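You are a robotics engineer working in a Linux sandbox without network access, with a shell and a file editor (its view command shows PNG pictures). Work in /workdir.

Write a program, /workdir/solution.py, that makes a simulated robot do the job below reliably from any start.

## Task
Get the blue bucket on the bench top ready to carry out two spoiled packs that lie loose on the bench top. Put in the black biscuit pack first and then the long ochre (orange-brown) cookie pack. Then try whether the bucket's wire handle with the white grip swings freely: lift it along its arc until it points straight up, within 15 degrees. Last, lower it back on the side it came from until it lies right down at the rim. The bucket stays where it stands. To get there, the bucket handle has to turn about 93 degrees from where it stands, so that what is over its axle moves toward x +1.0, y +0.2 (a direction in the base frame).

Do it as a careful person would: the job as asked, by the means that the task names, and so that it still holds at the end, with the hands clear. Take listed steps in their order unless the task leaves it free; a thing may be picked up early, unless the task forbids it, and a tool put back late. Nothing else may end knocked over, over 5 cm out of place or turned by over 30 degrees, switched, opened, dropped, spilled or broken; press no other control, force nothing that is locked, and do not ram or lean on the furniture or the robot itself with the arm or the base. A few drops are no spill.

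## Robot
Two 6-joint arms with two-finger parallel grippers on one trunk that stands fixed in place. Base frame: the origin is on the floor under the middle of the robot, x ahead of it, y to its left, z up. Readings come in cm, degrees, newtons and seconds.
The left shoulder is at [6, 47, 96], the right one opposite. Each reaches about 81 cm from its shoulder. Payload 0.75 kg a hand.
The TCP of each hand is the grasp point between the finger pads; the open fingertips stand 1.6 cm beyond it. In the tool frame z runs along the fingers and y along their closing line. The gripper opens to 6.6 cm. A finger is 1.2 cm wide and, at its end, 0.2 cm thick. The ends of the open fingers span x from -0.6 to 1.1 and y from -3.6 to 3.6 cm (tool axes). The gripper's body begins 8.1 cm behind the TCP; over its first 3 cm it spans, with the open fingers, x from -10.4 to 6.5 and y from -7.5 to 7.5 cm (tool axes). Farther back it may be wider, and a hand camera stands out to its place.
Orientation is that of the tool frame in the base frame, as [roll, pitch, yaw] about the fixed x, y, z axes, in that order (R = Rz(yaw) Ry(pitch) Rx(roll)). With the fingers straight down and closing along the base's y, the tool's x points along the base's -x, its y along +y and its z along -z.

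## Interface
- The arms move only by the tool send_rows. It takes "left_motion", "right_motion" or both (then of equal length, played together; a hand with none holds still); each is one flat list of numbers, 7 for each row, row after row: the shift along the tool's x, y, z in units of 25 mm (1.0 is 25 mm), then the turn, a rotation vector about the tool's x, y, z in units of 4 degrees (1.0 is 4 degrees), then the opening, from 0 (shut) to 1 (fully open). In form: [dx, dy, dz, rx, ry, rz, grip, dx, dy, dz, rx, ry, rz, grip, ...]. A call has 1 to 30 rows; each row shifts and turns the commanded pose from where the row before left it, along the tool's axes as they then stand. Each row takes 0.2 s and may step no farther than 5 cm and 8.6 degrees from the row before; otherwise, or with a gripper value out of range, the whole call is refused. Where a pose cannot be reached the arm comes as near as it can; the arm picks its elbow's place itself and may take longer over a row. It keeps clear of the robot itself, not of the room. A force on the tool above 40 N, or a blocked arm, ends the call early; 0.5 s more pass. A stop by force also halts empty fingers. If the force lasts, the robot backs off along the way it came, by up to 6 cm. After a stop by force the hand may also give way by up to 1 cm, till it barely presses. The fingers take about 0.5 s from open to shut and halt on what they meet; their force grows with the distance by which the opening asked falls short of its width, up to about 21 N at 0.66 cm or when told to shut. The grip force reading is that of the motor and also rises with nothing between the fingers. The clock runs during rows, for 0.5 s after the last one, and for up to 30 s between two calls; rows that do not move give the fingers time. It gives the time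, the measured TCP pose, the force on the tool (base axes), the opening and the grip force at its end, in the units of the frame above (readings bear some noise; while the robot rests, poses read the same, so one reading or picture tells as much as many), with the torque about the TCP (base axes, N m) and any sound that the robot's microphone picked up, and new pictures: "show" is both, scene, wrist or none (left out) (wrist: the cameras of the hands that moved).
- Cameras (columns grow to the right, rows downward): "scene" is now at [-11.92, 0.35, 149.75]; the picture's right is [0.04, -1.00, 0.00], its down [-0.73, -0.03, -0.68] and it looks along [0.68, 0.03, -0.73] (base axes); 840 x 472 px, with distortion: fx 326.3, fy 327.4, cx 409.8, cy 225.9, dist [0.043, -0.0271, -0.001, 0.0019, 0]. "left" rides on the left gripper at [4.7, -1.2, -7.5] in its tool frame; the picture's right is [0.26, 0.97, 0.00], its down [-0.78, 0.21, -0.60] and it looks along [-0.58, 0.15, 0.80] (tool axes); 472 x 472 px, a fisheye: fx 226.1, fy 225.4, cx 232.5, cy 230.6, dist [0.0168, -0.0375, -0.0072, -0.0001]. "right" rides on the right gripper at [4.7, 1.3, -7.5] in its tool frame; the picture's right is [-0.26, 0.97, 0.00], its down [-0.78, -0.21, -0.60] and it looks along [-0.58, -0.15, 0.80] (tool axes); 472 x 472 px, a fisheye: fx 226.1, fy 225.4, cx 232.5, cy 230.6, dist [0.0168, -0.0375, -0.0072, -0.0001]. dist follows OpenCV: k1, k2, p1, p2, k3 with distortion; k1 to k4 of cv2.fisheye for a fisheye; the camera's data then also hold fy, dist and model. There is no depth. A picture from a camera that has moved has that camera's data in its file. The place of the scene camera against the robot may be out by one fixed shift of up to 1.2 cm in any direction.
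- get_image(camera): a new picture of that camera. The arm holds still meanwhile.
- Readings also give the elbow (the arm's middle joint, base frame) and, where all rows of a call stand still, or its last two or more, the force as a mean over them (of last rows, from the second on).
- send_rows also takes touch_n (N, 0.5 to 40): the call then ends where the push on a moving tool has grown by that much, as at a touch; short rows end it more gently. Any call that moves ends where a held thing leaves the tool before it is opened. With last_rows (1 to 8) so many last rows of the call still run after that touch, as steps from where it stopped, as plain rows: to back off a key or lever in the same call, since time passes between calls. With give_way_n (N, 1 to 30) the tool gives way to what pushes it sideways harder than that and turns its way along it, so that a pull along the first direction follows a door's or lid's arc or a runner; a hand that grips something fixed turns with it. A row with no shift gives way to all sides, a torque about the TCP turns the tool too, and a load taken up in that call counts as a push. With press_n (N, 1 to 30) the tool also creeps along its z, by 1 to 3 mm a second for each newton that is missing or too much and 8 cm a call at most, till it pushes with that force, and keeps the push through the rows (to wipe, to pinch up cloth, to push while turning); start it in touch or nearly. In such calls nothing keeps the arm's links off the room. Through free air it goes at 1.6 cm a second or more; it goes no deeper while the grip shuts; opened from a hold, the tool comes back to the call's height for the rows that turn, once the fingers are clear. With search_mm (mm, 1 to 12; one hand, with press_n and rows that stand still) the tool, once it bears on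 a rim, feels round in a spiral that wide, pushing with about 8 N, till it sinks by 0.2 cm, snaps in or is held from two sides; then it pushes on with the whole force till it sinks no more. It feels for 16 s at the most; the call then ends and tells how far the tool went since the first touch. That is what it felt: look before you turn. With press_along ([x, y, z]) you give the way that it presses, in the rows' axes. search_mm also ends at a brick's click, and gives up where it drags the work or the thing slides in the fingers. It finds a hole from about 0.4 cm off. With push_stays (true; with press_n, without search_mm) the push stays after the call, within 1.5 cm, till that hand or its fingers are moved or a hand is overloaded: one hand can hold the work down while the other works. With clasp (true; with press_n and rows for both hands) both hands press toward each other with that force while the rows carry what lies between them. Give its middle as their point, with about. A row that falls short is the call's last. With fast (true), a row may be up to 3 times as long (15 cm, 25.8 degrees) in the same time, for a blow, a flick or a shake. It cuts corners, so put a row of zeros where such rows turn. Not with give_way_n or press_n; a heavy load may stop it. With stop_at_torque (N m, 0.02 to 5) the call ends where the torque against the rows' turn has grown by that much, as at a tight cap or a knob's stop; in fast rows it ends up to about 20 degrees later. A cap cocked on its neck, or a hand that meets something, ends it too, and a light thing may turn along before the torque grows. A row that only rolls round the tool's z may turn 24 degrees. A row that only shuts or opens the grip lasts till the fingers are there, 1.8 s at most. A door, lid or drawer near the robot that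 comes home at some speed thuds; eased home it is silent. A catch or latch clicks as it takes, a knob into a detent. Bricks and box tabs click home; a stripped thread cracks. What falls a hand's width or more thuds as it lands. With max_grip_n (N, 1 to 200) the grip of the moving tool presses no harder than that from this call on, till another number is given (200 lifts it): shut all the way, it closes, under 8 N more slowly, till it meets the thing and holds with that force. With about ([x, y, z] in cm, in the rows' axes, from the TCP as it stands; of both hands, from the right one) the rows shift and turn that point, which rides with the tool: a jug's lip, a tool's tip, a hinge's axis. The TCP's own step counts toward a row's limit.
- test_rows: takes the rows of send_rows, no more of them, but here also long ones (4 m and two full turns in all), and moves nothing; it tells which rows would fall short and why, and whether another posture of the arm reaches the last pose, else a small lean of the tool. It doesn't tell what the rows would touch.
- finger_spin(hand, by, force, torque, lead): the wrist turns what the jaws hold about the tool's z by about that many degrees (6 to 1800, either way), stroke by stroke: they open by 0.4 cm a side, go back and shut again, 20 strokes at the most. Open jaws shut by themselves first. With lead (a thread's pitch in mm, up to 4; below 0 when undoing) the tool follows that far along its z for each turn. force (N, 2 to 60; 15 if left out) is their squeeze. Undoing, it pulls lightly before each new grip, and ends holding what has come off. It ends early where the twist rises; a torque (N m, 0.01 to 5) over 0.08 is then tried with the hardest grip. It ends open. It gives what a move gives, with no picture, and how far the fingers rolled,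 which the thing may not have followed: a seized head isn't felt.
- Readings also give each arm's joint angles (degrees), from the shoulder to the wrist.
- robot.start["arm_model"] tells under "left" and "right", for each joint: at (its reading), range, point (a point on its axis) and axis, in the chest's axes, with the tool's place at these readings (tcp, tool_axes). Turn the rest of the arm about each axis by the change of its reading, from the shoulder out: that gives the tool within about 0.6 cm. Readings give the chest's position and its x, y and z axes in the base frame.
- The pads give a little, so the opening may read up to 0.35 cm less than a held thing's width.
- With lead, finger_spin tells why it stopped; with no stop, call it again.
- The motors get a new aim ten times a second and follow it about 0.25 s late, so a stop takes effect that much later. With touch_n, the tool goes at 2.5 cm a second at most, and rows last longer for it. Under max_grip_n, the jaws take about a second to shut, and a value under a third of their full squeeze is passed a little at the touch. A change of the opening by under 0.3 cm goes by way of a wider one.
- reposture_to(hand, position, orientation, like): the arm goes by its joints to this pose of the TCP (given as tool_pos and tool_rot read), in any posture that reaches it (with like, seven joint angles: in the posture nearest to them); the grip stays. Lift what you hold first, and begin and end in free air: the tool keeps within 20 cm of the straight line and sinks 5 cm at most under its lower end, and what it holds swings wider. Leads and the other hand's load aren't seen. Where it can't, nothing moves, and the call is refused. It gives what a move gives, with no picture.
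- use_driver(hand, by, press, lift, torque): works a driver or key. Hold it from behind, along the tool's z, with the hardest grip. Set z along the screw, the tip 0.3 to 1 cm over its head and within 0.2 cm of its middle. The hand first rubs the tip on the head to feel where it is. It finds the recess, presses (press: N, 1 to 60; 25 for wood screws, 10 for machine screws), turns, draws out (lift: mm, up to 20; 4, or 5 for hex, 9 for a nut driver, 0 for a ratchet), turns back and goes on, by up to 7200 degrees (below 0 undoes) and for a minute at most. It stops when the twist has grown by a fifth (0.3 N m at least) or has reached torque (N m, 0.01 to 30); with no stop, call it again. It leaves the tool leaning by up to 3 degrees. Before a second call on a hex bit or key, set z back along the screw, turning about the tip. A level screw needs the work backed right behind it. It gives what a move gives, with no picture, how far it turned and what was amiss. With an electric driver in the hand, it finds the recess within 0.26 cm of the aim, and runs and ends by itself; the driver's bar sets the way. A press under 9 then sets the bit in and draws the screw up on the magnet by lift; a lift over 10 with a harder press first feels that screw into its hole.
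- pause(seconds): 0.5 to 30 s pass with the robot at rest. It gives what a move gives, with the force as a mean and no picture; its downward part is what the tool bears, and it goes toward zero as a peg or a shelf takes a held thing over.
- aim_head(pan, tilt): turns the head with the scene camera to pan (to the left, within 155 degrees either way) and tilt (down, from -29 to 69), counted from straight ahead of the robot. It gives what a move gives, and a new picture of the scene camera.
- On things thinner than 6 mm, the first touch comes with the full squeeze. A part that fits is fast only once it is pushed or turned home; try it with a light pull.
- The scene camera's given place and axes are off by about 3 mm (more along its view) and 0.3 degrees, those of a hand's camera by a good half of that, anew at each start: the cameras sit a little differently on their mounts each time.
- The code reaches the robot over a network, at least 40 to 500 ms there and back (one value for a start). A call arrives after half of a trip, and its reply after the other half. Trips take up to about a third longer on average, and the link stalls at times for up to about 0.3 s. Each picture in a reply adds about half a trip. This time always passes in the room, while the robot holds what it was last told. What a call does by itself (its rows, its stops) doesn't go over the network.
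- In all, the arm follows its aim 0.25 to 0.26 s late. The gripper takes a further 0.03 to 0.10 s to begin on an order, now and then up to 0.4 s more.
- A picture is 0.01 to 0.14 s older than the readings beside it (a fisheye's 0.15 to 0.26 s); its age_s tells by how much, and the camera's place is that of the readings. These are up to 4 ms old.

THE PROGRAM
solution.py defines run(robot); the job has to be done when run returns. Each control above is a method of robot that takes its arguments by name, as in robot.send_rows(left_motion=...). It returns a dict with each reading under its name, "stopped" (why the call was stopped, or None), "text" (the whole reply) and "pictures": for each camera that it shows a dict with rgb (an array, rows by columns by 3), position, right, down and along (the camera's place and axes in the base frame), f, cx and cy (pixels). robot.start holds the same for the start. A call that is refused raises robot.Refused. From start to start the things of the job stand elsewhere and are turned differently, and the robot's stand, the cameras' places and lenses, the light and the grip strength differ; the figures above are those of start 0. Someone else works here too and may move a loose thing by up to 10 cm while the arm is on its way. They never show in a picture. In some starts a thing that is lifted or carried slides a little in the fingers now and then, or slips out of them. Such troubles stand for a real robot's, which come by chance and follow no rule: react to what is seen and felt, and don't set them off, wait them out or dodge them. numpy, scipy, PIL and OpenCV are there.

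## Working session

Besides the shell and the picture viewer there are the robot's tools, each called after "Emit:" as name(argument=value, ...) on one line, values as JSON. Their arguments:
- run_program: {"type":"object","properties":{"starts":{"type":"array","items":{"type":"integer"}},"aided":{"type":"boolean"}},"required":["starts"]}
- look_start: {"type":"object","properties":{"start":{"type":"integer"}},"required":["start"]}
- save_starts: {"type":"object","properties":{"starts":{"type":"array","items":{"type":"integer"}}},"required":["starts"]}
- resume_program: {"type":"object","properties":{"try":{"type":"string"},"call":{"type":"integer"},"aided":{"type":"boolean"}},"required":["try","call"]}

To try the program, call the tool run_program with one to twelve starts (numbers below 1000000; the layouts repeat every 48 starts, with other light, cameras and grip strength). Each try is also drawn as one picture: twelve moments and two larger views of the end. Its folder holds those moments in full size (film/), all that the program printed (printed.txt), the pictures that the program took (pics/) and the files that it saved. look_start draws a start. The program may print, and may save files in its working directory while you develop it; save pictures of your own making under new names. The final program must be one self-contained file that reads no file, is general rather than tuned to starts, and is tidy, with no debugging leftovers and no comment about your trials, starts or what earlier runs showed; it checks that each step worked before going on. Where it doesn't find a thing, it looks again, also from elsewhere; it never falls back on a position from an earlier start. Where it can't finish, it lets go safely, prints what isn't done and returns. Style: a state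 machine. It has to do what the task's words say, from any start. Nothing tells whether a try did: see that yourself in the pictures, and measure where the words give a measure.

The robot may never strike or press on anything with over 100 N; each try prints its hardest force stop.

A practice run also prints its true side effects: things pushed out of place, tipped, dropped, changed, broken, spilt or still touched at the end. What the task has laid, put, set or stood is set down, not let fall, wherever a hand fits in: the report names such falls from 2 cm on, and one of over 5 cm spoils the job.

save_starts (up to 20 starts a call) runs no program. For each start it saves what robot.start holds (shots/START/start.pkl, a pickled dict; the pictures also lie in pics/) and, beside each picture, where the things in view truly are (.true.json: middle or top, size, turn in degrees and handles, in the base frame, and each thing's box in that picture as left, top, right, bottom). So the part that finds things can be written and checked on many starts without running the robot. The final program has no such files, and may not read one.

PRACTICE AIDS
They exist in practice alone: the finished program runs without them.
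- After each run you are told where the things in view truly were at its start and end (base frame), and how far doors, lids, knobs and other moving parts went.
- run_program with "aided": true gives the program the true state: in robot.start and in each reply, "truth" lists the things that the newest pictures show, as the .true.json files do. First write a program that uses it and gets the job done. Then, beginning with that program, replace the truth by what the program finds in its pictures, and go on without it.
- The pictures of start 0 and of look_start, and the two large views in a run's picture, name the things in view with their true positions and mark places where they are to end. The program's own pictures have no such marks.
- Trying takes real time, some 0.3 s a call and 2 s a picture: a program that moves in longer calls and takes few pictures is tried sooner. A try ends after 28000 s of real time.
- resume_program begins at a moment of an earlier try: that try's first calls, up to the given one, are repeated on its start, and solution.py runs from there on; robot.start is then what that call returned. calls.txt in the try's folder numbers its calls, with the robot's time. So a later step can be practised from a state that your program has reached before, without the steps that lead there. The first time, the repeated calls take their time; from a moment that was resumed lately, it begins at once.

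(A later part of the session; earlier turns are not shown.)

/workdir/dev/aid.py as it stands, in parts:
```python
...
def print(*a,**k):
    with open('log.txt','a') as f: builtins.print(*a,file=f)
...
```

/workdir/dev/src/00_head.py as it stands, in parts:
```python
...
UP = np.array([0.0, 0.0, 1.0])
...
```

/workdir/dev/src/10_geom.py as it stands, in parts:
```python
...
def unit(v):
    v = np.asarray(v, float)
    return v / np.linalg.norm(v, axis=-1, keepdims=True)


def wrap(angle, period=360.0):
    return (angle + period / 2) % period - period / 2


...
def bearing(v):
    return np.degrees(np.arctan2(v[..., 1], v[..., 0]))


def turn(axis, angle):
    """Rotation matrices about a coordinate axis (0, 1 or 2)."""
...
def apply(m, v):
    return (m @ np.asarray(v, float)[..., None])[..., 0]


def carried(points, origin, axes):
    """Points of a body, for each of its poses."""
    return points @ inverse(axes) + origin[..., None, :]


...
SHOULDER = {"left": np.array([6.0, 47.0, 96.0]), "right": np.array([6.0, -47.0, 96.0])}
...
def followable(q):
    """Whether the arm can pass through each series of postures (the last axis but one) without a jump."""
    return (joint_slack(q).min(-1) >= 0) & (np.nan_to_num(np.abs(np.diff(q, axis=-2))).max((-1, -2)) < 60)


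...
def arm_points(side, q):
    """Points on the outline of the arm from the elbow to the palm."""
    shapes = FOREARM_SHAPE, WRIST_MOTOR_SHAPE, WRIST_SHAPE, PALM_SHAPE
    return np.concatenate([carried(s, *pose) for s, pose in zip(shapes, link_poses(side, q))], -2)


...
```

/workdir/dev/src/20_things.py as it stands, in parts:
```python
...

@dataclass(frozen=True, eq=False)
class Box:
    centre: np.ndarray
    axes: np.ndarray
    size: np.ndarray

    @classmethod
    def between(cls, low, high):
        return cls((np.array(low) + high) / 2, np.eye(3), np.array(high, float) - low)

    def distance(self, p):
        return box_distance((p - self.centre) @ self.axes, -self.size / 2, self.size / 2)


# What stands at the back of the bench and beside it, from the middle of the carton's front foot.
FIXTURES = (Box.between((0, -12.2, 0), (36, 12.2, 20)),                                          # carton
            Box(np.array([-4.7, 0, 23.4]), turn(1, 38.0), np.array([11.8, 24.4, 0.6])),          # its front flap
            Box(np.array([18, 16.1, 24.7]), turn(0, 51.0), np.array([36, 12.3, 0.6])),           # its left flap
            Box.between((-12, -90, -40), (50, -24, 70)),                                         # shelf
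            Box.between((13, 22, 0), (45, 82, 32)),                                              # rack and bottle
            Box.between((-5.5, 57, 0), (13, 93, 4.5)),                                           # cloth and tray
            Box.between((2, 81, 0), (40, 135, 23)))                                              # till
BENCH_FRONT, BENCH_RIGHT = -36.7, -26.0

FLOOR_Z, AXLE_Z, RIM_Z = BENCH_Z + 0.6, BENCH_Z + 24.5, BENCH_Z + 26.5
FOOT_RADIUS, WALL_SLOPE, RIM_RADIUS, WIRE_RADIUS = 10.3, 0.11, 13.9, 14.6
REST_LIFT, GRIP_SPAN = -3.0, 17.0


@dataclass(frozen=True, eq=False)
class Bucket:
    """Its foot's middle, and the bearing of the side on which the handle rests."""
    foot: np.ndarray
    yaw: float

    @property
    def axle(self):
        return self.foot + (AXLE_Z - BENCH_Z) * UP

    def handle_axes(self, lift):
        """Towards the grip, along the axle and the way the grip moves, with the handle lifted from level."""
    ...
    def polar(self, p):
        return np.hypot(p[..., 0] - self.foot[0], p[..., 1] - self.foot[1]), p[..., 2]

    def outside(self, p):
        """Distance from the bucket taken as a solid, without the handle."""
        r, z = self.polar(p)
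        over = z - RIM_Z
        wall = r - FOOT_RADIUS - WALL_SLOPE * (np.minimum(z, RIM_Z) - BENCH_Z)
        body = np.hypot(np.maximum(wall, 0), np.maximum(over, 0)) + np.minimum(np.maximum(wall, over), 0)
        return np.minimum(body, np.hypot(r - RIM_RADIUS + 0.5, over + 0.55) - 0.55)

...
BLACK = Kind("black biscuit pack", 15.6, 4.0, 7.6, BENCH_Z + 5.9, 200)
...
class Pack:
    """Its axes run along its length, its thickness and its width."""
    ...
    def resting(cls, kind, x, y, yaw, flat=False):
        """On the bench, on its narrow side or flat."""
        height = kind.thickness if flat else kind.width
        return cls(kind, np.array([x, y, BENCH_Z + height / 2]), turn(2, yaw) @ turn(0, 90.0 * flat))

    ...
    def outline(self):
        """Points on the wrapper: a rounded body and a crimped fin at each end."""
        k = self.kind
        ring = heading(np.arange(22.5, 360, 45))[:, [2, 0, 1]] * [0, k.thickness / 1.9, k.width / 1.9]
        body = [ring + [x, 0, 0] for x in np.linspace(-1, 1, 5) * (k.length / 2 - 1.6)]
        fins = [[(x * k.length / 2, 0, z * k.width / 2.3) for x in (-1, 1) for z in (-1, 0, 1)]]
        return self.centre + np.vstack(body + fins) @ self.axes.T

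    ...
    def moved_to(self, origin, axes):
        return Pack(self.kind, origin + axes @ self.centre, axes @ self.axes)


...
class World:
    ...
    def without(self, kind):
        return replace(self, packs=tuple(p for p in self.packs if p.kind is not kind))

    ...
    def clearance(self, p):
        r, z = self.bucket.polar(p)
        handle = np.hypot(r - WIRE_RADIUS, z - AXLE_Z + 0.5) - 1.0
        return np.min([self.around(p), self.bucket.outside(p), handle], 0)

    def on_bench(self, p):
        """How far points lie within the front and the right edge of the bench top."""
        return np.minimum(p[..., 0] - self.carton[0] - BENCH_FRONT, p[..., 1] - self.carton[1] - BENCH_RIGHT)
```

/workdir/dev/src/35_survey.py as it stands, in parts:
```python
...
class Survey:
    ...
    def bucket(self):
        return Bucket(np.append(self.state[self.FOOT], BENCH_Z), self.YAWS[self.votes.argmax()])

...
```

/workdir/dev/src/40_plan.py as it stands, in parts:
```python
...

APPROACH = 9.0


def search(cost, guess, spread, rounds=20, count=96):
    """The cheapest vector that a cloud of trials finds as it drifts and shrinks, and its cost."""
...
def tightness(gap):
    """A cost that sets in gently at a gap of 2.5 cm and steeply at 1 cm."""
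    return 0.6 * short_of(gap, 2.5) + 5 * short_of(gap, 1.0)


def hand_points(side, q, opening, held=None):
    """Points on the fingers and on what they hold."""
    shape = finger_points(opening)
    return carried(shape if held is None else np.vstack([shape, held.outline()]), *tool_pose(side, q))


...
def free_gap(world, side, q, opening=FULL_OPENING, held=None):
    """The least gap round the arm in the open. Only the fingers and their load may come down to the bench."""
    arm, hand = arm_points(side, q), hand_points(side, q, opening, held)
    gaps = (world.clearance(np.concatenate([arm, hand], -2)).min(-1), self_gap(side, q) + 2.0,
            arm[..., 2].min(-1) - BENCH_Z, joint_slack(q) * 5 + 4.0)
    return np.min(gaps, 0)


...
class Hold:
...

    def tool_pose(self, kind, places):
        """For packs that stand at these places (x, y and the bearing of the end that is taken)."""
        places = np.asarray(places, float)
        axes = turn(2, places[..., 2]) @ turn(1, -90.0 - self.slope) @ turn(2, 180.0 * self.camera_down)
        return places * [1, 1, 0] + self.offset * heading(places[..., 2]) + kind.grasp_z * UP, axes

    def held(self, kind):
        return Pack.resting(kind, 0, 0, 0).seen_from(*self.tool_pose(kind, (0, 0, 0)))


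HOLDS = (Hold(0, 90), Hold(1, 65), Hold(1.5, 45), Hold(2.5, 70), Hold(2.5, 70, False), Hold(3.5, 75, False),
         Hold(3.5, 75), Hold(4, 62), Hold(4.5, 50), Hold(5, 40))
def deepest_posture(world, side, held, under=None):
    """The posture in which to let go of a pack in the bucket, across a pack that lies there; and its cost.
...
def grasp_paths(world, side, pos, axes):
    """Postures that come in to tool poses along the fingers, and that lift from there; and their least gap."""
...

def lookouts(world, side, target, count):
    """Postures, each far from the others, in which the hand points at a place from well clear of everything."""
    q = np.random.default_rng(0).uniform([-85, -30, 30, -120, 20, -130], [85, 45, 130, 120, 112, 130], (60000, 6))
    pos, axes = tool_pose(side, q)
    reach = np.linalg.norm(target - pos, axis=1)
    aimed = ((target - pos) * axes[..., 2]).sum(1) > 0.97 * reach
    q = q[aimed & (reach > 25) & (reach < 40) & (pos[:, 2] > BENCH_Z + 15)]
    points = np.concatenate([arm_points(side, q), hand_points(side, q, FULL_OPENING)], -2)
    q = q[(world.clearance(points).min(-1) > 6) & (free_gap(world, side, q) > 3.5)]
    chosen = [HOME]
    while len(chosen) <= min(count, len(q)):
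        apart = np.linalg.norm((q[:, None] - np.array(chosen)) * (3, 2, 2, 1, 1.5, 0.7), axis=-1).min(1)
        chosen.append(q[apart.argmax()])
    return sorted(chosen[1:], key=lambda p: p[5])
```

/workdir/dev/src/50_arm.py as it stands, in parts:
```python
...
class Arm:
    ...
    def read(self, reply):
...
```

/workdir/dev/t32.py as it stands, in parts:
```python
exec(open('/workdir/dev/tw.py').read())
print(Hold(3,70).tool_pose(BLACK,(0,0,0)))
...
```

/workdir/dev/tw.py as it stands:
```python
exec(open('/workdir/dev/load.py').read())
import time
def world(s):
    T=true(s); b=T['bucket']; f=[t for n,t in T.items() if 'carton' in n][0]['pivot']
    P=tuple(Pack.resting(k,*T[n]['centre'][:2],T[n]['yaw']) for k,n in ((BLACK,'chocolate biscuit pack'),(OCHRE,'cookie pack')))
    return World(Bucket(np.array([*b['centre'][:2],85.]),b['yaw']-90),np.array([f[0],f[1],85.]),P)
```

```bash
cd /workdir; python3 - <<'EOF'
p='dev/src/40_plan.py'; s=open(p).read()
a=s.index('def lookouts(')
new='''@dataclass(frozen=True, eq=False)
class Move:
    """An arm, its hold on a pack, and the posture in which it lets go: in the bucket, or else on the bench."""
    side: str
    hold: Hold
    goal: np.ndarray
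    price: float
    into_bucket: bool = True


def ways_into_bucket(world, kind, under):
    """The best move into the bucket for each arm and each hold, the cheapest first."""
    found = [(side, hold, *deepest_posture(world, side, hold.held(kind), under)) for side in SHOULDER for hold in HOLDS]
    return sorted((Move(side, hold, q, price + 0.12 * hold.offset) for side, hold, q, price in found), key=lambda m: m.price)


def best_grasp(world, side, hold, pack):
    """The approach to the handier end of a standing pack, the lift, and the gap round the arm."""
    ends = [(*pack.centre[:2], pack.yaw + end) for end in (0, 180)]
    approach, lift, gap = grasp_paths(world, side, *hold.tool_pose(pack.kind, ends))
    end = (np.minimum(gap, 3) - 0.002 * np.abs(np.nan_to_num(approach[:, -1, 3:])).sum(-1)).argmax()
    return approach[end], lift[end], gap[end]


def plan_staging(world, pack, takers):
    """A move that stands the pack on a free part of the bench, from where one of these moves can take it; or None."""
    kind, foot = pack.kind, world.bucket.foot
    places = np.random.default_rng(0).uniform((world.carton[0] + BENCH_FRONT, foot[1] - 35, 0), (foot[0] + 10, foot[1] + 35, 360), (2500, 3))
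    points = carried(Pack.resting(kind, 0, 0, 0).outline(), places * [1, 1, 0], turn(2, places[:, 2]))
    places = places[(world.on_bench(points).min(-1) > 2) & (world.clearance(points).min(-1) > 2.5)]
    room = np.full(len(places), -9.0)
    for move in takers:
        gaps = grasp_paths(world, move.side, *move.hold.tool_pose(kind, places))[2]
        room = np.maximum(room, np.minimum(gaps, 3.5) - 2 * (move.price - takers[0].price))
    best = np.argsort(-room)[:60]
    places, room = np.vstack([places[best], places[best] + [0, 0, 180]]), np.tile(room[best], 2)
    moves = []
    for side in SHOULDER:
        for hold in HOLDS:
            first = best_grasp(world, side, hold, pack)[2]
            if first > LEAST_GAP:
                approach, _, gaps = grasp_paths(world, side, *hold.tool_pose(kind, places))
                prices = 4 * tightness(np.minimum(gaps, first) - 0.5) - room + 0.5 * hold.offset
                prices[(gaps < LEAST_GAP) | (room < 0)] = np.inf
                moves.append(Move(side, hold, approach[prices.argmin(), -1], prices.min(), into_bucket=False))
    return min((move for move in moves if move.price < np.inf), key=lambda move: move.price, default=None)


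def choose_move(world, pack, ways, may_stage):
    """Straight into the bucket if the pack can be set down low enough that way, else to a better place; or None."""
    gaps = [best_grasp(world, move.side, move.hold, pack)[2] for move in ways]
    direct = [replace(move, price=move.price + tightness(gap)) for move, gap in zip(ways, gaps) if gap > LEAST_GAP]
    direct = min(direct, key=lambda move: move.price, default=None)
    good = max(SAFE_PRICE, ways[0].price + 0.6)
    if (direct and direct.price <= good) or not may_stage:
        return direct
    return plan_staging(world, pack, [move for move in ways if move.price <= good][:6]) or direct


def peer_posture(world, side):
    """The posture in which the hand's camera looks down into the bucket."""
    floor = world.bucket.foot + 2 * UP

    def cost(q):
        pos, axes = tool_pose(side, q)
        eye = pos + apply(axes, (4.7, 0, -7.5))
        aim = (unit(floor - eye) * apply(axes, (-0.72, 0, 0.69))).sum(-1)
        return (0.3 * np.linalg.norm(eye - floor - 36 * UP, axis=-1) + 0.3 * world.bucket.polar(eye)[0]
                + 10 * (1 - aim) + 2 * tightness(free_gap(world, side, q) - 1.5))

    guesses = [(bearing(floor - SHOULDER[side]), 20, 50, 0, 70, twist) for twist in (0, 140)]
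    return min((search(cost, q, (5, 12, 15, 15, 20, 30), rounds=14, count=60) for q in guesses), key=lambda f: f[1])[0]


'''
s=s[:a]+new+s[a:]
s=s.replace('APPROACH = 9.0\n','APPROACH, LEAST_GAP, SAFE_PRICE = 9.0, 1.2, 6.5\n')
open(p,'w').write(s)
EOF
cat > dev/t33.py <<'EOF'
exec(open('/workdir/dev/tw.py').read())
def hs(m): return '%s(%g,%g%s)%.1f'%(m.side[0].upper(),m.hold.offset,m.hold.slope,'' if m.hold.camera_down else ',F',m.price)
for s in map(int,sys.argv[1:]):
    W=world(s); under=None; o=[s,'D %.0f/%.0f'%tuple(np.linalg.norm((W.bucket.foot-SHOULDER[k])[:2]) for k in SHOULDER)]; t=time.time()
    for pack in W.packs:
        W=W.without(pack.kind); ways=ways_into_bucket(W,pack.kind,under); o+=['|best',hs(ways[0])]
        for k in range(3):
            m=choose_move(W,pack,ways,k<2)
            if m is None: o+=['NONE']; break
            p=m.hold.held(pack.kind).moved_to(*tool_pose(m.side,m.goal)); o+=[hs(m),'gap%.1f'%best_grasp(W,m.side,m.hold,pack)[2]]
            if m.into_bucket: o+=['COM%.1f'%(p.centre[2]-FLOOR_Z)]+(['x%d'%abs(wrap(p.yaw-under.yaw,180))] if under else []); break
            pack=Pack.resting(pack.kind,*p.centre[:2],p.yaw); o+=['->',p.centre[:2].round(),int(p.yaw)]
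        under=Pack.resting(BLACK,*p.centre[:2],p.yaw,True); under=replace(under,centre=under.centre+0.6*UP)
    print(*o,'%ds'%(time.time()-t),flush=True)
EOF
export OMP_NUM_THREADS=1; (python3 dev/t33.py $(seq 0 17) > /tmp/a.txt &  python3 dev/t33.py $(seq 18 35) > /tmp/b.txt; wait); cat /tmp/a.txt /tmp/b.txt
```

```text
0 D 55/67 |best L(3.5,75)3.8 R(3.5,75,F)7.8 gap4.4 COM8.5 |best L(2.5,70,F)0.8 L(2.5,70,F)0.8 gap4.4 COM6.3 x70 28s
1 D 65/61 |best R(4.5,50)5.2 R(4.5,50)5.2 gap4.4 COM5.9 |best R(4.5,50)2.1 L(5,40)3.2 gap4.3 COM7.8 x87 27s
2 D 59/57 |best R(4,62)4.4 R(4,62)4.4 gap3.5 COM5.1 |best R(4,62)1.2 L(4.5,50)1.3 gap4.4 COM6.3 x60 27s
3 D 66/59 |best R(4,62)4.7 R(4,62)4.7 gap4.4 COM5.3 |best R(4,62)1.4 L(3.5,75,F)3.3 gap4.4 COM8.2 x88 27s
4 D 73/65 |best R(5,40)6.0 NONE |best R(5,40)2.7 R(5,40)3.2 gap1.6 COM7.4 x80 29s
5 D 53/63 |best L(0,90)3.3 R(4.5,50)5.5 gap3.6 COM6.1 |best L(4,62)0.8 L(4.5,50)1.3 gap2.1 COM6.3 x75 26s
6 D 63/64 |best L(4.5,50)5.5 R(5,40)5.8 gap3.0 COM6.3 |best L(5,40)1.8 L(3.5,75,F)2.5 gap3.9 COM7.4 x88 27s
7 D 66/62 |best R(4.5,50)5.4 R(4.5,50)5.4 gap3.4 COM5.9 |best R(4,62)2.9 L(3.5,75,F)3.3 gap4.3 COM8.3 x83 27s
8 D 65/71 |best L(5,40)6.1 R(0,90)-3.5 gap4.4 -> [ 37. -15.] 126 L(5,40)6.1 gap4.4 COM6.6 |best L(5,40)3.4 L(5,40)3.4 gap4.3 COM8.1 x64 27s
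9 D 70/62 |best R(4.5,50)5.3 R(4.5,50)5.3 gap4.4 COM5.8 |best R(4,62)2.6 L(0,90)-3.5 gap4.4 -> [29. 19.] -98 R(4,62)2.6 gap4.4 COM7.5 x82 30s
10 D 62/54 |best R(3.5,75)3.6 NONE |best R(4,62)0.5 L(5,40)2.0 gap4.3 COM6.8 x60 31s
11 D 62/57 |best R(2.5,70)4.3 R(2.5,70)4.3 gap4.4 COM5.1 |best R(4,62)1.2 L(5,40)1.7 gap4.2 COM6.5 x65 26s
12 D 63/56 |best R(2.5,70)4.1 R(2.5,70)4.1 gap4.4 COM4.9 |best R(4,62)1.0 L(5,40)2.0 gap4.3 COM6.7 x59 26s
13 D 75/61 |best R(4.5,50)5.2 R(4.5,50)5.2 gap4.4 COM5.9 |best R(4.5,50)2.0 L(0,90)-3.5 gap4.2 -> [36. 13.] -128 R(4.5,50)2.0 gap4.4 COM6.8 x72 30s
14 D 58/56 |best R(3.5,75)3.9 NONE |best R(4,62)0.7 L(4,62)1.1 gap4.4 COM5.8 x60 30s
15 D 63/72 |best L(4.5,50)5.6 R(1.5,45)-2.8 gap3.9 -> [34. 12.] -160 L(4.5,50)5.6 gap4.3 COM6.1 |best L(4.5,50)3.1 L(3.5,75,F)3.2 gap3.0 COM8.1 x60 28s
16 D 63/65 |best L(4.5,50)5.6 R(5,40)6.4 gap3.8 COM6.9 |best L(5,40)1.9 L(2.5,70,F)2.9 gap2.0 COM7.6 x88 26s
17 D 60/58 |best R(4,62)4.5 R(3.5,75,F)4.7 gap4.0 COM5.4 |best R(4.5,50)1.1 L(3.5,75,F)1.6 gap4.0 COM6.5 x68 26sTraceback (most recent call last):
  File "/workdir/dev/t33.py", line 13, in <module>
    under=Pack.resting(BLACK,*p.centre[:2],p.yaw,True); under=replace(under,centre=under.centre+0.6*UP)
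                              ^
NameError: name 'p' is not defined. Did you mean: 'np'?
```

```bash
cd /workdir; cat > dev/t34.py <<'EOF'
exec(open('/workdir/dev/tw.py').read())
for s in map(int,sys.argv[1:]):
    W=world(s); pack=W.packs[0]; W=W.without(BLACK); print(s,pack.centre,pack.yaw,W.carton,W.bucket.foot)
    for h in HOLDS:
        o=[]
        for end in (0,180):
            pos,axes=h.tool_pose(BLACK,(*pack.centre[:2],pack.yaw+end)); ap,lift,gap=grasp_paths(W,'right',pos,axes); q=np.vstack([ap,lift])
            if not followable(q): o+=['| lim',np.nan_to_num(ap[-1]).round().astype(int)]; continue
            P=np.concatenate([arm_points('right',q),hand_points('right',q,6.6)],-2)
            o+=['| gap %.1f'%gap,'fix',np.array([b.distance(P-W.carton).min()-1 for b in FIXTURES[:4]]).round(1),'bk %.1f'%W.bucket.outside(P).min()]
        print('  ',h.offset,h.slope,h.camera_down,*o)
EOF
OMP_NUM_THREADS=1 python3 dev/t34.py 4 10 14 18
```

```text
4 [ 50.2 -28.8  88.8] 130.0 [ 58.7 -42.   85. ] [56.  -5.8 85. ]
   0 90 True | gap -1.3 fix [-0.9 -1.3  0.5 26.8] bk 2.6 | gap -1.3 fix [ 1.7 -1.3  0.2 29.5] bk 2.9
   1 65 True | gap -1.0 fix [ 2.7 -1.   2.9 31.1] bk -0.6 | gap -3.0 fix [-3.  -1.3 -1.2 21.5] bk 5.9
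   1.5 45 True | gap -0.7 fix [ 5.6  0.8  6.  34. ] bk -0.7 | lim [   7   46   59   37  101 -125]
   2.5 70 True | gap -1.0 fix [ 3.  -1.   3.1 31.5] bk -0.7 | gap -3.4 fix [-3.4 -1.3 -1.1 22.1] bk 6.1
   2.5 70 False | gap -0.6 fix [ 5.4  2.1  5.2 33.2] bk -0.6 | gap -5.0 fix [-5.  -1.3 -1.1 19.6] bk 7.8
   3.5 75 False | gap -0.8 fix [ 5.6  1.9  5.4 33.7] bk -0.6 | gap -5.1 fix [-5.1 -1.3 -1.3 20. ] bk 8.2
   3.5 75 True | gap -1.3 fix [ 3.  -1.3  3.2 31.5] bk -0.6 | gap -3.5 fix [-3.5 -1.3 -1.2 23.1] bk 6.2
   4 62 True | gap -0.9 fix [ 5.3  0.4  5.1 33.9] bk -0.9 | gap -5.3 fix [-5.3 -1.3 -1.  18.8] bk 7.7
   4.5 50 True | gap -0.7 fix [ 8.1  2.4  7.1 36.3] bk -0.7 | lim [   5   47   54   33  102 -124]
   5 40 True | gap -0.2 fix [ 8.9  4.6  9.1 36.6] bk -0.2 | lim [   3   54   46   41  110 -123]
10 [ 55.6 -32.7  88.8] -114.00000000000001 [ 63.7 -47.   85. ] [39.6 -5.2 85. ]
   0 90 True | gap -1.3 fix [ 0.3 -1.3 -0.5 30.6] bk 10.8 | gap -1.2 fix [ 0.3 -1.2 -0.6 26.9] bk 10.6
   1 65 True | gap -1.3 fix [ 1.3 -1.3  2.8 21.9] bk 13.7 | lim [ 23  56  32 -18 110 134]
   1.5 45 True | gap -1.2 fix [ 2.5 -1.2  5.2 14.4] bk 16.3 | lim [27  0  0  0  0  0]
   2.5 70 True | gap -1.2 fix [ 1.6 -1.2  3.5 22.9] bk 14.0 | lim [ 23  56  31 -14 108 135]
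   2.5 70 False | gap -1.3 fix [ 1.5 -1.3  3.2 18.4] bk 15.6 | lim [ 23  56  31 -14 108 -45]
   3.5 75 False | gap -1.2 fix [ 1.6 -1.2  3.5 18.9] bk 15.6 | lim [ 23  53  35 -10 103 -45]
   3.5 75 True | gap -1.2 fix [ 1.7 -1.2  3.6 23.3] bk 14.1 | lim [ 23  53  35 -10 103 135]
   4 62 True | gap -0.9 fix [ 2.6 -0.9  4.6 17.8] bk 15.6 | lim [26  0  0  0  0  0]
   4.5 50 True | gap -1.1 fix [ 3.5 -1.1  6.  13.4] bk 17.5 | lim [28  0  0  0  0  0]
   5 40 True | gap -0.8 fix [ 4.1 -0.8  7.7 11.5] bk 19.4 | lim [30  0  0  0  0  0]
14 [ 40.8 -27.3  88.8] -59.99999999999999 [ 58.7 -37.   85. ] [37.8 -1.5 85. ]
   0 90 True | gap 0.1 fix [ 9.3  0.8  9.3 26.5] bk 1.8 | gap 0.7 fix [ 9.5  0.7  9.5 22.7] bk 5.6
   1 65 True | gap -0.7 fix [ 5.2 -0.7  8.4 17.6] bk 7.3 | gap -0.9 fix [11.9  3.8 11.9 28. ] bk -0.5
   1.5 45 True | gap -1.3 fix [ 2.1 -1.3  8.4 10.4] bk 11.6 | gap -4.7 fix [13.4  6.  14.  32.1] bk -4.7
   2.5 70 True | gap -0.8 fix [ 5.3 -0.8  8.4 18.4] bk 7.9 | gap -0.8 fix [12.5  4.  12.5 28.4] bk -0.4
   2.5 70 False | gap -0.8 fix [ 5.5 -0.8  8.4 14.5] bk 11.7 | gap -3.5 fix [12.3  6.9 12.2 31.6] bk -3.5
   3.5 75 False | gap -1.1 fix [ 5.7 -1.1  8.4 14.9] bk 11.9 | gap -3.1 fix [12.5  6.6 12.4 31.8] bk -3.1
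   3.5 75 True | gap -0.7 fix [ 5.5 -0.7  8.4 19.2] bk 7.9 | gap -0.6 fix [12.8  3.9 12.7 28.4] bk -0.3
   4 62 True | gap -1.3 fix [ 3.2 -1.3  8.4 14. ] bk 10.5 | gap -3.6 fix [14.2  5.6 14.2 31.4] bk -3.6
   4.5 50 True | gap -1.3 fix [ 1.2 -1.3  8.5  9.5] bk 13.3 | gap -6.5 fix [15.2  6.9 15.7 34.5] bk -6.5
   5 40 True | gap -1.3 fix [-0.1 -1.3  9.   5.9] bk 16.0 | gap -8.2 fix [15.8  8.7 16.7 35.5] bk -8.2
18 [ 47.8 -13.4  88.8] -50.0 [ 58.7 -32.   85. ] [53.7  9.8 85. ]
   0 90 True | gap 0.5 fix [ 4.9  0.5  4.  29.8] bk 3.1 | gap -1.2 fix [ 1.5 -1.2  1.6 29.8] bk 2.8
   1 65 True | gap -1.3 fix [-1.1 -1.3 -1.  22.7] bk 6.1 | gap -0.4 fix [ 6.4  1.6  5.2 34.4] bk -0.4
   1.5 45 True | lim [  23   50   51   43   94 -110] | gap -0.5 fix [10.9  5.6  8.9 37.6] bk -0.5
   2.5 70 True | gap -1.2 fix [-0.8 -1.2 -1.1 23.1] bk 6.3 | gap -0.5 fix [ 6.8  2.1  5.6 34.3] bk -0.5
   2.5 70 False | gap -3.0 fix [-3.  -1.2 -1.2 23.1] bk 8.0 | gap -0.4 fix [10.1  6.5  9.  34.3] bk -0.4
   3.5 75 False | gap -3.0 fix [-3.  -1.3 -1.1 23.9] bk 8.4 | gap -0.6 fix [10.4  6.7  9.2 34. ] bk -0.3
   3.5 75 True | gap -1.3 fix [-0.7 -1.3 -0.9 23.9] bk 6.4 | gap -0.6 fix [ 6.9  1.8  5.7 34. ] bk -0.4
   4 62 True | lim [  25   46   51   27   90 -107] | gap -0.7 fix [10.   4.8  8.  36.4] bk -0.6
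   4.5 50 True | lim [  21   51   47   38   96 -110] | lim [ 57  49  51 -38  93 109]
   5 40 True | lim [  18   55   43   46  101 -111] | lim [ 60  53  48 -47  98 111]
```

```bash
cd /workdir; python3 - <<'EOF'
p='dev/src/40_plan.py'; s=open(p).read()
s=s.replace('''    def tool_pose(self, kind, places):
        """For packs that stand at these places (x, y and the bearing of the end that is taken)."""
        places = np.asarray(places, float)
        axes = turn(2, places[..., 2]) @ turn(1, -90.0 - self.slope) @ turn(2, 180.0 * self.camera_down)
''','''    def tool_pose(self, kind, places, lean=0.0):
        """For packs that stand at these places (x, y and the bearing of the end that is taken)."""
        places = np.asarray(places, float)
        axes = turn(2, places[..., 2]) @ turn(0, lean) @ turn(1, -90.0 - self.slope) @ turn(2, 180.0 * self.camera_down)
''')
a=s.index('def best_grasp('); b=s.index('def peer_posture(')
s=s[:a]+'''def grasps(world, side, hold, kind, places, leans=LEANS):
    """For a pack at each place, the approach with the best sideways lean, the lift, and their cost."""
    places = np.repeat(np.asarray(places, float)[:, None], len(leans), 1)
    approach, lift, gap = grasp_paths(world, side, *hold.tool_pose(kind, places, leans))
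    twisted = 0.001 * np.abs(np.nan_to_num(approach[..., -1, 3:])).sum(-1)
    price = np.where(gap > LEAST_GAP, 1.5 * tightness(gap) + (leans / 24) ** 2 + twisted, np.inf)
    best = np.arange(len(places)), price.argmin(1)
    return approach[best], lift[best], price[best]


def best_grasp(world, side, hold, pack):
    """The approach to the handier end of a standing pack, the lift, and their cost."""
    found = grasps(world, side, hold, pack.kind, [(*pack.centre[:2], pack.yaw + end) for end in (0, 180)])
    return tuple(part[found[2].argmin()] for part in found)


def plan_staging(world, pack, takers):
    """A move that stands the pack on a free part of the bench, from where one of these moves can take it; or None."""
    kind, (x, y, _) = pack.kind, world.bucket.foot
    places = np.random.default_rng(0).uniform((world.carton[0] + BENCH_FRONT, y - 35, 0), (x + 5, y + 35, 360), (6000, 3))
    points = carried(Pack.resting(kind, 0, 0, 0).outline(), places * [1, 1, 0], turn(2, places[:, 2]))
    farthest = np.max([np.linalg.norm((places - shoulder)[:, :2], axis=1) for shoulder in SHOULDER.values()], 0)
    places = places[(world.on_bench(points).min(-1) > 1) & (world.clearance(points).min(-1) > 2) & (farthest < 80)][:700]
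    if not len(places):
        return None
    onward = np.min([move.price + grasps(world, move.side, move.hold, kind, places, LEANS[1::2])[2] for move in takers], 0)
    best = np.argsort(onward)[:80]
    places, onward = np.vstack([places[best], places[best] + [0, 0, 180]]), np.tile(onward[best], 2)
    moves = []
    for side in SHOULDER:
        for hold in HOLDS:
            first = best_grasp(world, side, hold, pack)[2]
            if first < np.inf:
                approach, _, price = grasps(world, side, hold, kind, places, np.zeros(1))
                price += onward + 0.4 * first + 0.1 * hold.offset
                moves.append(Move(side, hold, approach[price.argmin(), -1], price.min(), into_bucket=False))
    return min((move for move in moves if move.price < np.inf), key=lambda move: move.price, default=None)


def choose_move(world, pack, ways, may_stage):
    """Straight into the bucket if the pack can be set down low enough that way, else to a better place; or None."""
    priced = [(move.price + best_grasp(world, move.side, move.hold, pack)[2], move) for move in ways]
    good = [move for move in ways if move.price <= max(SAFE_PRICE, ways[0].price + 0.6)]
    reachable = [move for price, move in sorted(priced, key=lambda p: p[0]) if price < np.inf]
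    direct = next((move for move in reachable if move in good), None)
    if direct is None and may_stage:
        direct = plan_staging(world, pack, good[:5])
    return direct or next(iter(reachable), None)


'''+s[b:]
s=s.replace('APPROACH, LEAST_GAP, SAFE_PRICE = 9.0, 1.2, 6.5\n','APPROACH, LEAST_GAP, SAFE_PRICE = 9.0, 1.0, 6.5\nLEANS = np.arange(-30.0, 31.0, 10.0)\n')
open(p,'w').write(s)
p='dev/t33.py'; s=open(p).read()
s=s.replace("'gap%.1f'%best_grasp(W,m.side,m.hold,pack)[2]]","'g%.1f lean%d'%(best_grasp(W,m.side,m.hold,pack)[2],np.degrees(np.arcsin(tool_pose(m.side,best_grasp(W,m.side,m.hold,pack)[0][-1])[1][2,1])).round())]").replace("o+=['NONE']; break","o+=['NONE']; p=pack; break")
open(p,'w').write(s)
EOF
export OMP_NUM_THREADS=1; (python3 dev/t33.py 0 4 10 14 8 $(seq 18 24) > /tmp/a.txt &  python3 dev/t33.py $(seq 25 35) > /tmp/b.txt; wait); cat /tmp/a.txt /tmp/b.txt
```

```text
0 D 55/67 |best L(3.5,75)3.8 L(5,40)5.6 g0.8 lean-20 COM6.1 |best L(4,62)0.8 L(4,62)0.8 g0.1 lean0 COM6.3 x60 26s
4 D 73/65 |best R(5,40)6.0 R(3.5,75,F)6.3 g1.6 lean-20 COM7.0 |best R(5,40)3.3 R(5,40)3.3 g0.3 lean-10 COM8.0 x67 26s
10 D 62/54 |best R(3.5,75)3.6 R(3.5,75)3.6 g1.9 lean20 COM4.3 |best R(4,62)0.8 L(5,40)1.9 g0.2 lean0 COM6.6 x62 26s
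14 D 58/56 |best R(3.5,75)3.9 R(0,90)4.2 g0.3 lean10 COM5.3 |best R(4,62)0.9 L(4.5,50)1.1 g0.2 lean0 COM6.3 x80 26s
8 D 65/71 |best L(5,40)6.1 R(0,90)6.3 g0.1 lean0 -> [ 38. -25.] -67 L(5,40)6.1 g0.0 lean0 COM6.6 |best L(5,40)3.4 L(5,40)3.4 g0.3 lean0 COM8.1 x64 30s
18 D 60/74 |best L(4,62)5.1 L(1.5,45)5.6 g0.9 lean20 COM6.5 |best L(4.5,50)1.9 L(4,62)1.9 g0.2 lean0 COM6.8 x83 26s
19 D 62/65 |best L(4.5,50)5.4 R(5,40)6.0 g0.2 lean0 COM6.5 |best L(5,40)1.7 L(5,40)1.7 g0.3 lean0 COM6.5 x75 26s
20 D 64/61 |best R(4.5,50)5.2 R(4.5,50)5.2 g0.2 lean0 COM5.9 |best R(4.5,50)2.0 L(5,40)2.2 g0.2 lean0 COM7.0 x88 26s
21 D 78/58 |best R(4,62)4.5 R(4,62)4.5 g0.2 lean0 COM5.1 |best R(4,62)1.2 L(0,90)1.4 g0.1 lean0 -> [28.  8.] 65 R(4,62)1.2 g0.0 lean0 COM6.3 x88 37s
22 D 64/74 |best L(5,40)5.9 L(5,40)5.9 g0.1 lean0 COM6.4 |best L(5,40)3.3 L(5,40)3.3 g0.5 lean-10 COM8.1 x60 27s
23 D 52/64 |best L(0,90)2.7 R(5,40)5.8 g0.2 lean0 COM6.3 |best L(2.5,70)0.7 L(0,90)0.7 g0.1 lean0 COM6.7 x72 26s
24 D 63/62 |best R(4.5,50)5.3 R(4.5,50)5.3 g0.2 lean0 COM5.9 |best L(5,40)1.9 L(5,40)1.9 g0.2 lean0 COM6.6 x88 26s
25 D 67/59 |best R(4,62)4.7 R(0,90)5.4 g0.9 lean-20 COM6.5 |best R(4,62)1.4 L(3.5,75,F)4.6 g0.2 lean0 COM9.2 x60 26s
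26 D 64/68 |best L(5,40)5.7 R(1.5,45)6.2 g0.2 lean0 -> [ 38. -18.] -60 L(5,40)5.7 g0.0 lean0 COM6.3 |best L(5,40)3.2 L(4.5,50)3.2 g0.3 lean10 COM8.1 x66 33s
27 D 53/58 |best L(0,90)3.2 R(4,62)4.5 g0.2 lean0 COM5.1 |best L(2.5,70,F)0.8 L(2.5,70,F)0.8 g0.1 lean0 COM6.3 x64 27s
28 D 48/63 |best L(0,90)1.8 R(4.5,50)5.5 g0.2 lean0 COM6.0 |best L(0,90)0.4 L(0,90)0.4 g0.1 lean0 COM6.6 x77 26s
29 D 63/65 |best L(4.5,50)5.5 R(5,40)6.3 g0.2 lean0 COM6.8 |best L(5,40)1.9 L(4.5,50)2.3 g0.2 lean0 COM7.1 x88 25s
30 D 55/69 |best L(3.5,75)3.8 L(4.5,50)4.8 g0.1 lean0 COM5.6 |best L(4,62)1.0 L(0,90)1.1 g1.4 lean10 COM6.7 x60 25s
31 D 59/72 |best L(4,62)4.7 L(5,40)5.7 g1.6 lean30 COM7.0 |best L(3.5,75,F)1.5 L(3.5,75,F)1.5 g0.1 lean0 COM6.5 x79 26s
32 D 51/62 |best L(0,90)2.3 R(4.5,50)5.3 g0.2 lean0 COM5.9 |best L(2.5,70)0.5 L(0,90)0.6 g0.1 lean0 COM6.7 x68 26s
33 D 64/55 |best R(3.5,75)3.8 R(3.5,75)3.8 g0.1 lean0 COM4.5 |best R(4,62)0.8 L(5,40)2.6 g0.3 lean0 COM7.3 x75 27s
34 D 74/58 |best R(4,62)4.5 R(4,62)4.5 g0.2 lean0 COM5.2 |best R(4,62)1.3 L(0,90)1.5 g0.1 lean0 -> [29.  5.] 71 R(4,62)1.3 g0.1 lean0 COM6.3 x87 37s
35 D 69/62 |best R(4.5,50)5.3 R(4.5,50)5.3 g0.2 lean0 COM5.8 |best R(4,62)2.6 L(0,90)2.8 g0.1 lean0 -> [29. 12.] 71 R(4,62)2.6 g0.0 lean0 COM7.5 x80 37s
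```

```bash
cd /workdir; cat runs/*/log.txt runs/*/printed.txt 2>/dev/null | grep -o "was stopped: .*" | cut -c1-200 | sed 's/[0-9.]\+/N/g' | sort | uniq -c | sort -rn | head; head -5 runs/021_start6/calls.txt; cat dev/t15.py | head -30
```

```text
     13 was stopped: stopped in row N (left hand): the force on the tool passed its limit at N
      6 was stopped: {reply['stopped']}")
      3 was stopped: stopped in row N (left hand): the force on the tool passed its limit at N N (the readings are from after the stop); the commanded pose is now the measured one
      2 was stopped: stopped in row N (right hand): the force on the tool passed its limit at N N (the readings are from after the stop); the commanded pose is now the measured one
      1 was stopped: stopped in row N (right hand): the held thing left the tool; the commanded pose is now the measured one
1 1.1 s aim_head
2 7.4 s send_rows
3 8.4 s pause
4 8.5 s get_image
5 16.7 s send_rows
exec(open('/workdir/dev/tw.py').read())
C,A=pickle.load(open('dev/cal.pkl','rb')); D=pickle.load(open('dev/tmp.pkl','rb')); hid={L['side']:View.of_hand(L['side'],L['cam'],L['q'],6.6).hidden for L in D[5][0][::12]}
o=[]; items=[]
for s,n,q,cam,f,y in C:
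    v=View.of(n,cam,hid[n])
    for p in world(s).packs:
        u=project(cam,p.outline()); d=np.linalg.norm(p.centre-cam['position'])
        if v.shows(u).mean()>.85 and d<45: items.append((p.kind.name,d,v,cam,p))
items.sort(key=lambda i:i[:2]); print(len(items),[(i[0][0],int(i[1])) for i in items])
for kind in (BLACK,OCHRE):
  for _,d,v,cam,p in [i for i in items if i[4].kind is kind][:10]:
    c=project(cam,p.centre); K=360/(226*24/d); M=np.array([[K,0,180-K*c[0]],[0,K,180-K*c[1]]])
    im=cv2.warpAffine(big(cam),M,(360,360),flags=cv2.INTER_CUBIC); m=cv2.warpAffine(pack_mask(v,kind).astype(np.uint8)*255,M,(360,360))>127
    cv2.drawContours(im,cv2.findContours(m.astype(np.uint8),1,1)[0],-1,(0,255,0),1); cv2.polylines(im,[cv2.convexHull((project(cam,p.outline())@M[:,:2].T+M[:,2]).astype(np.int32))],True,(0,0,255)); o.append(im)
sheet(o,5)
```

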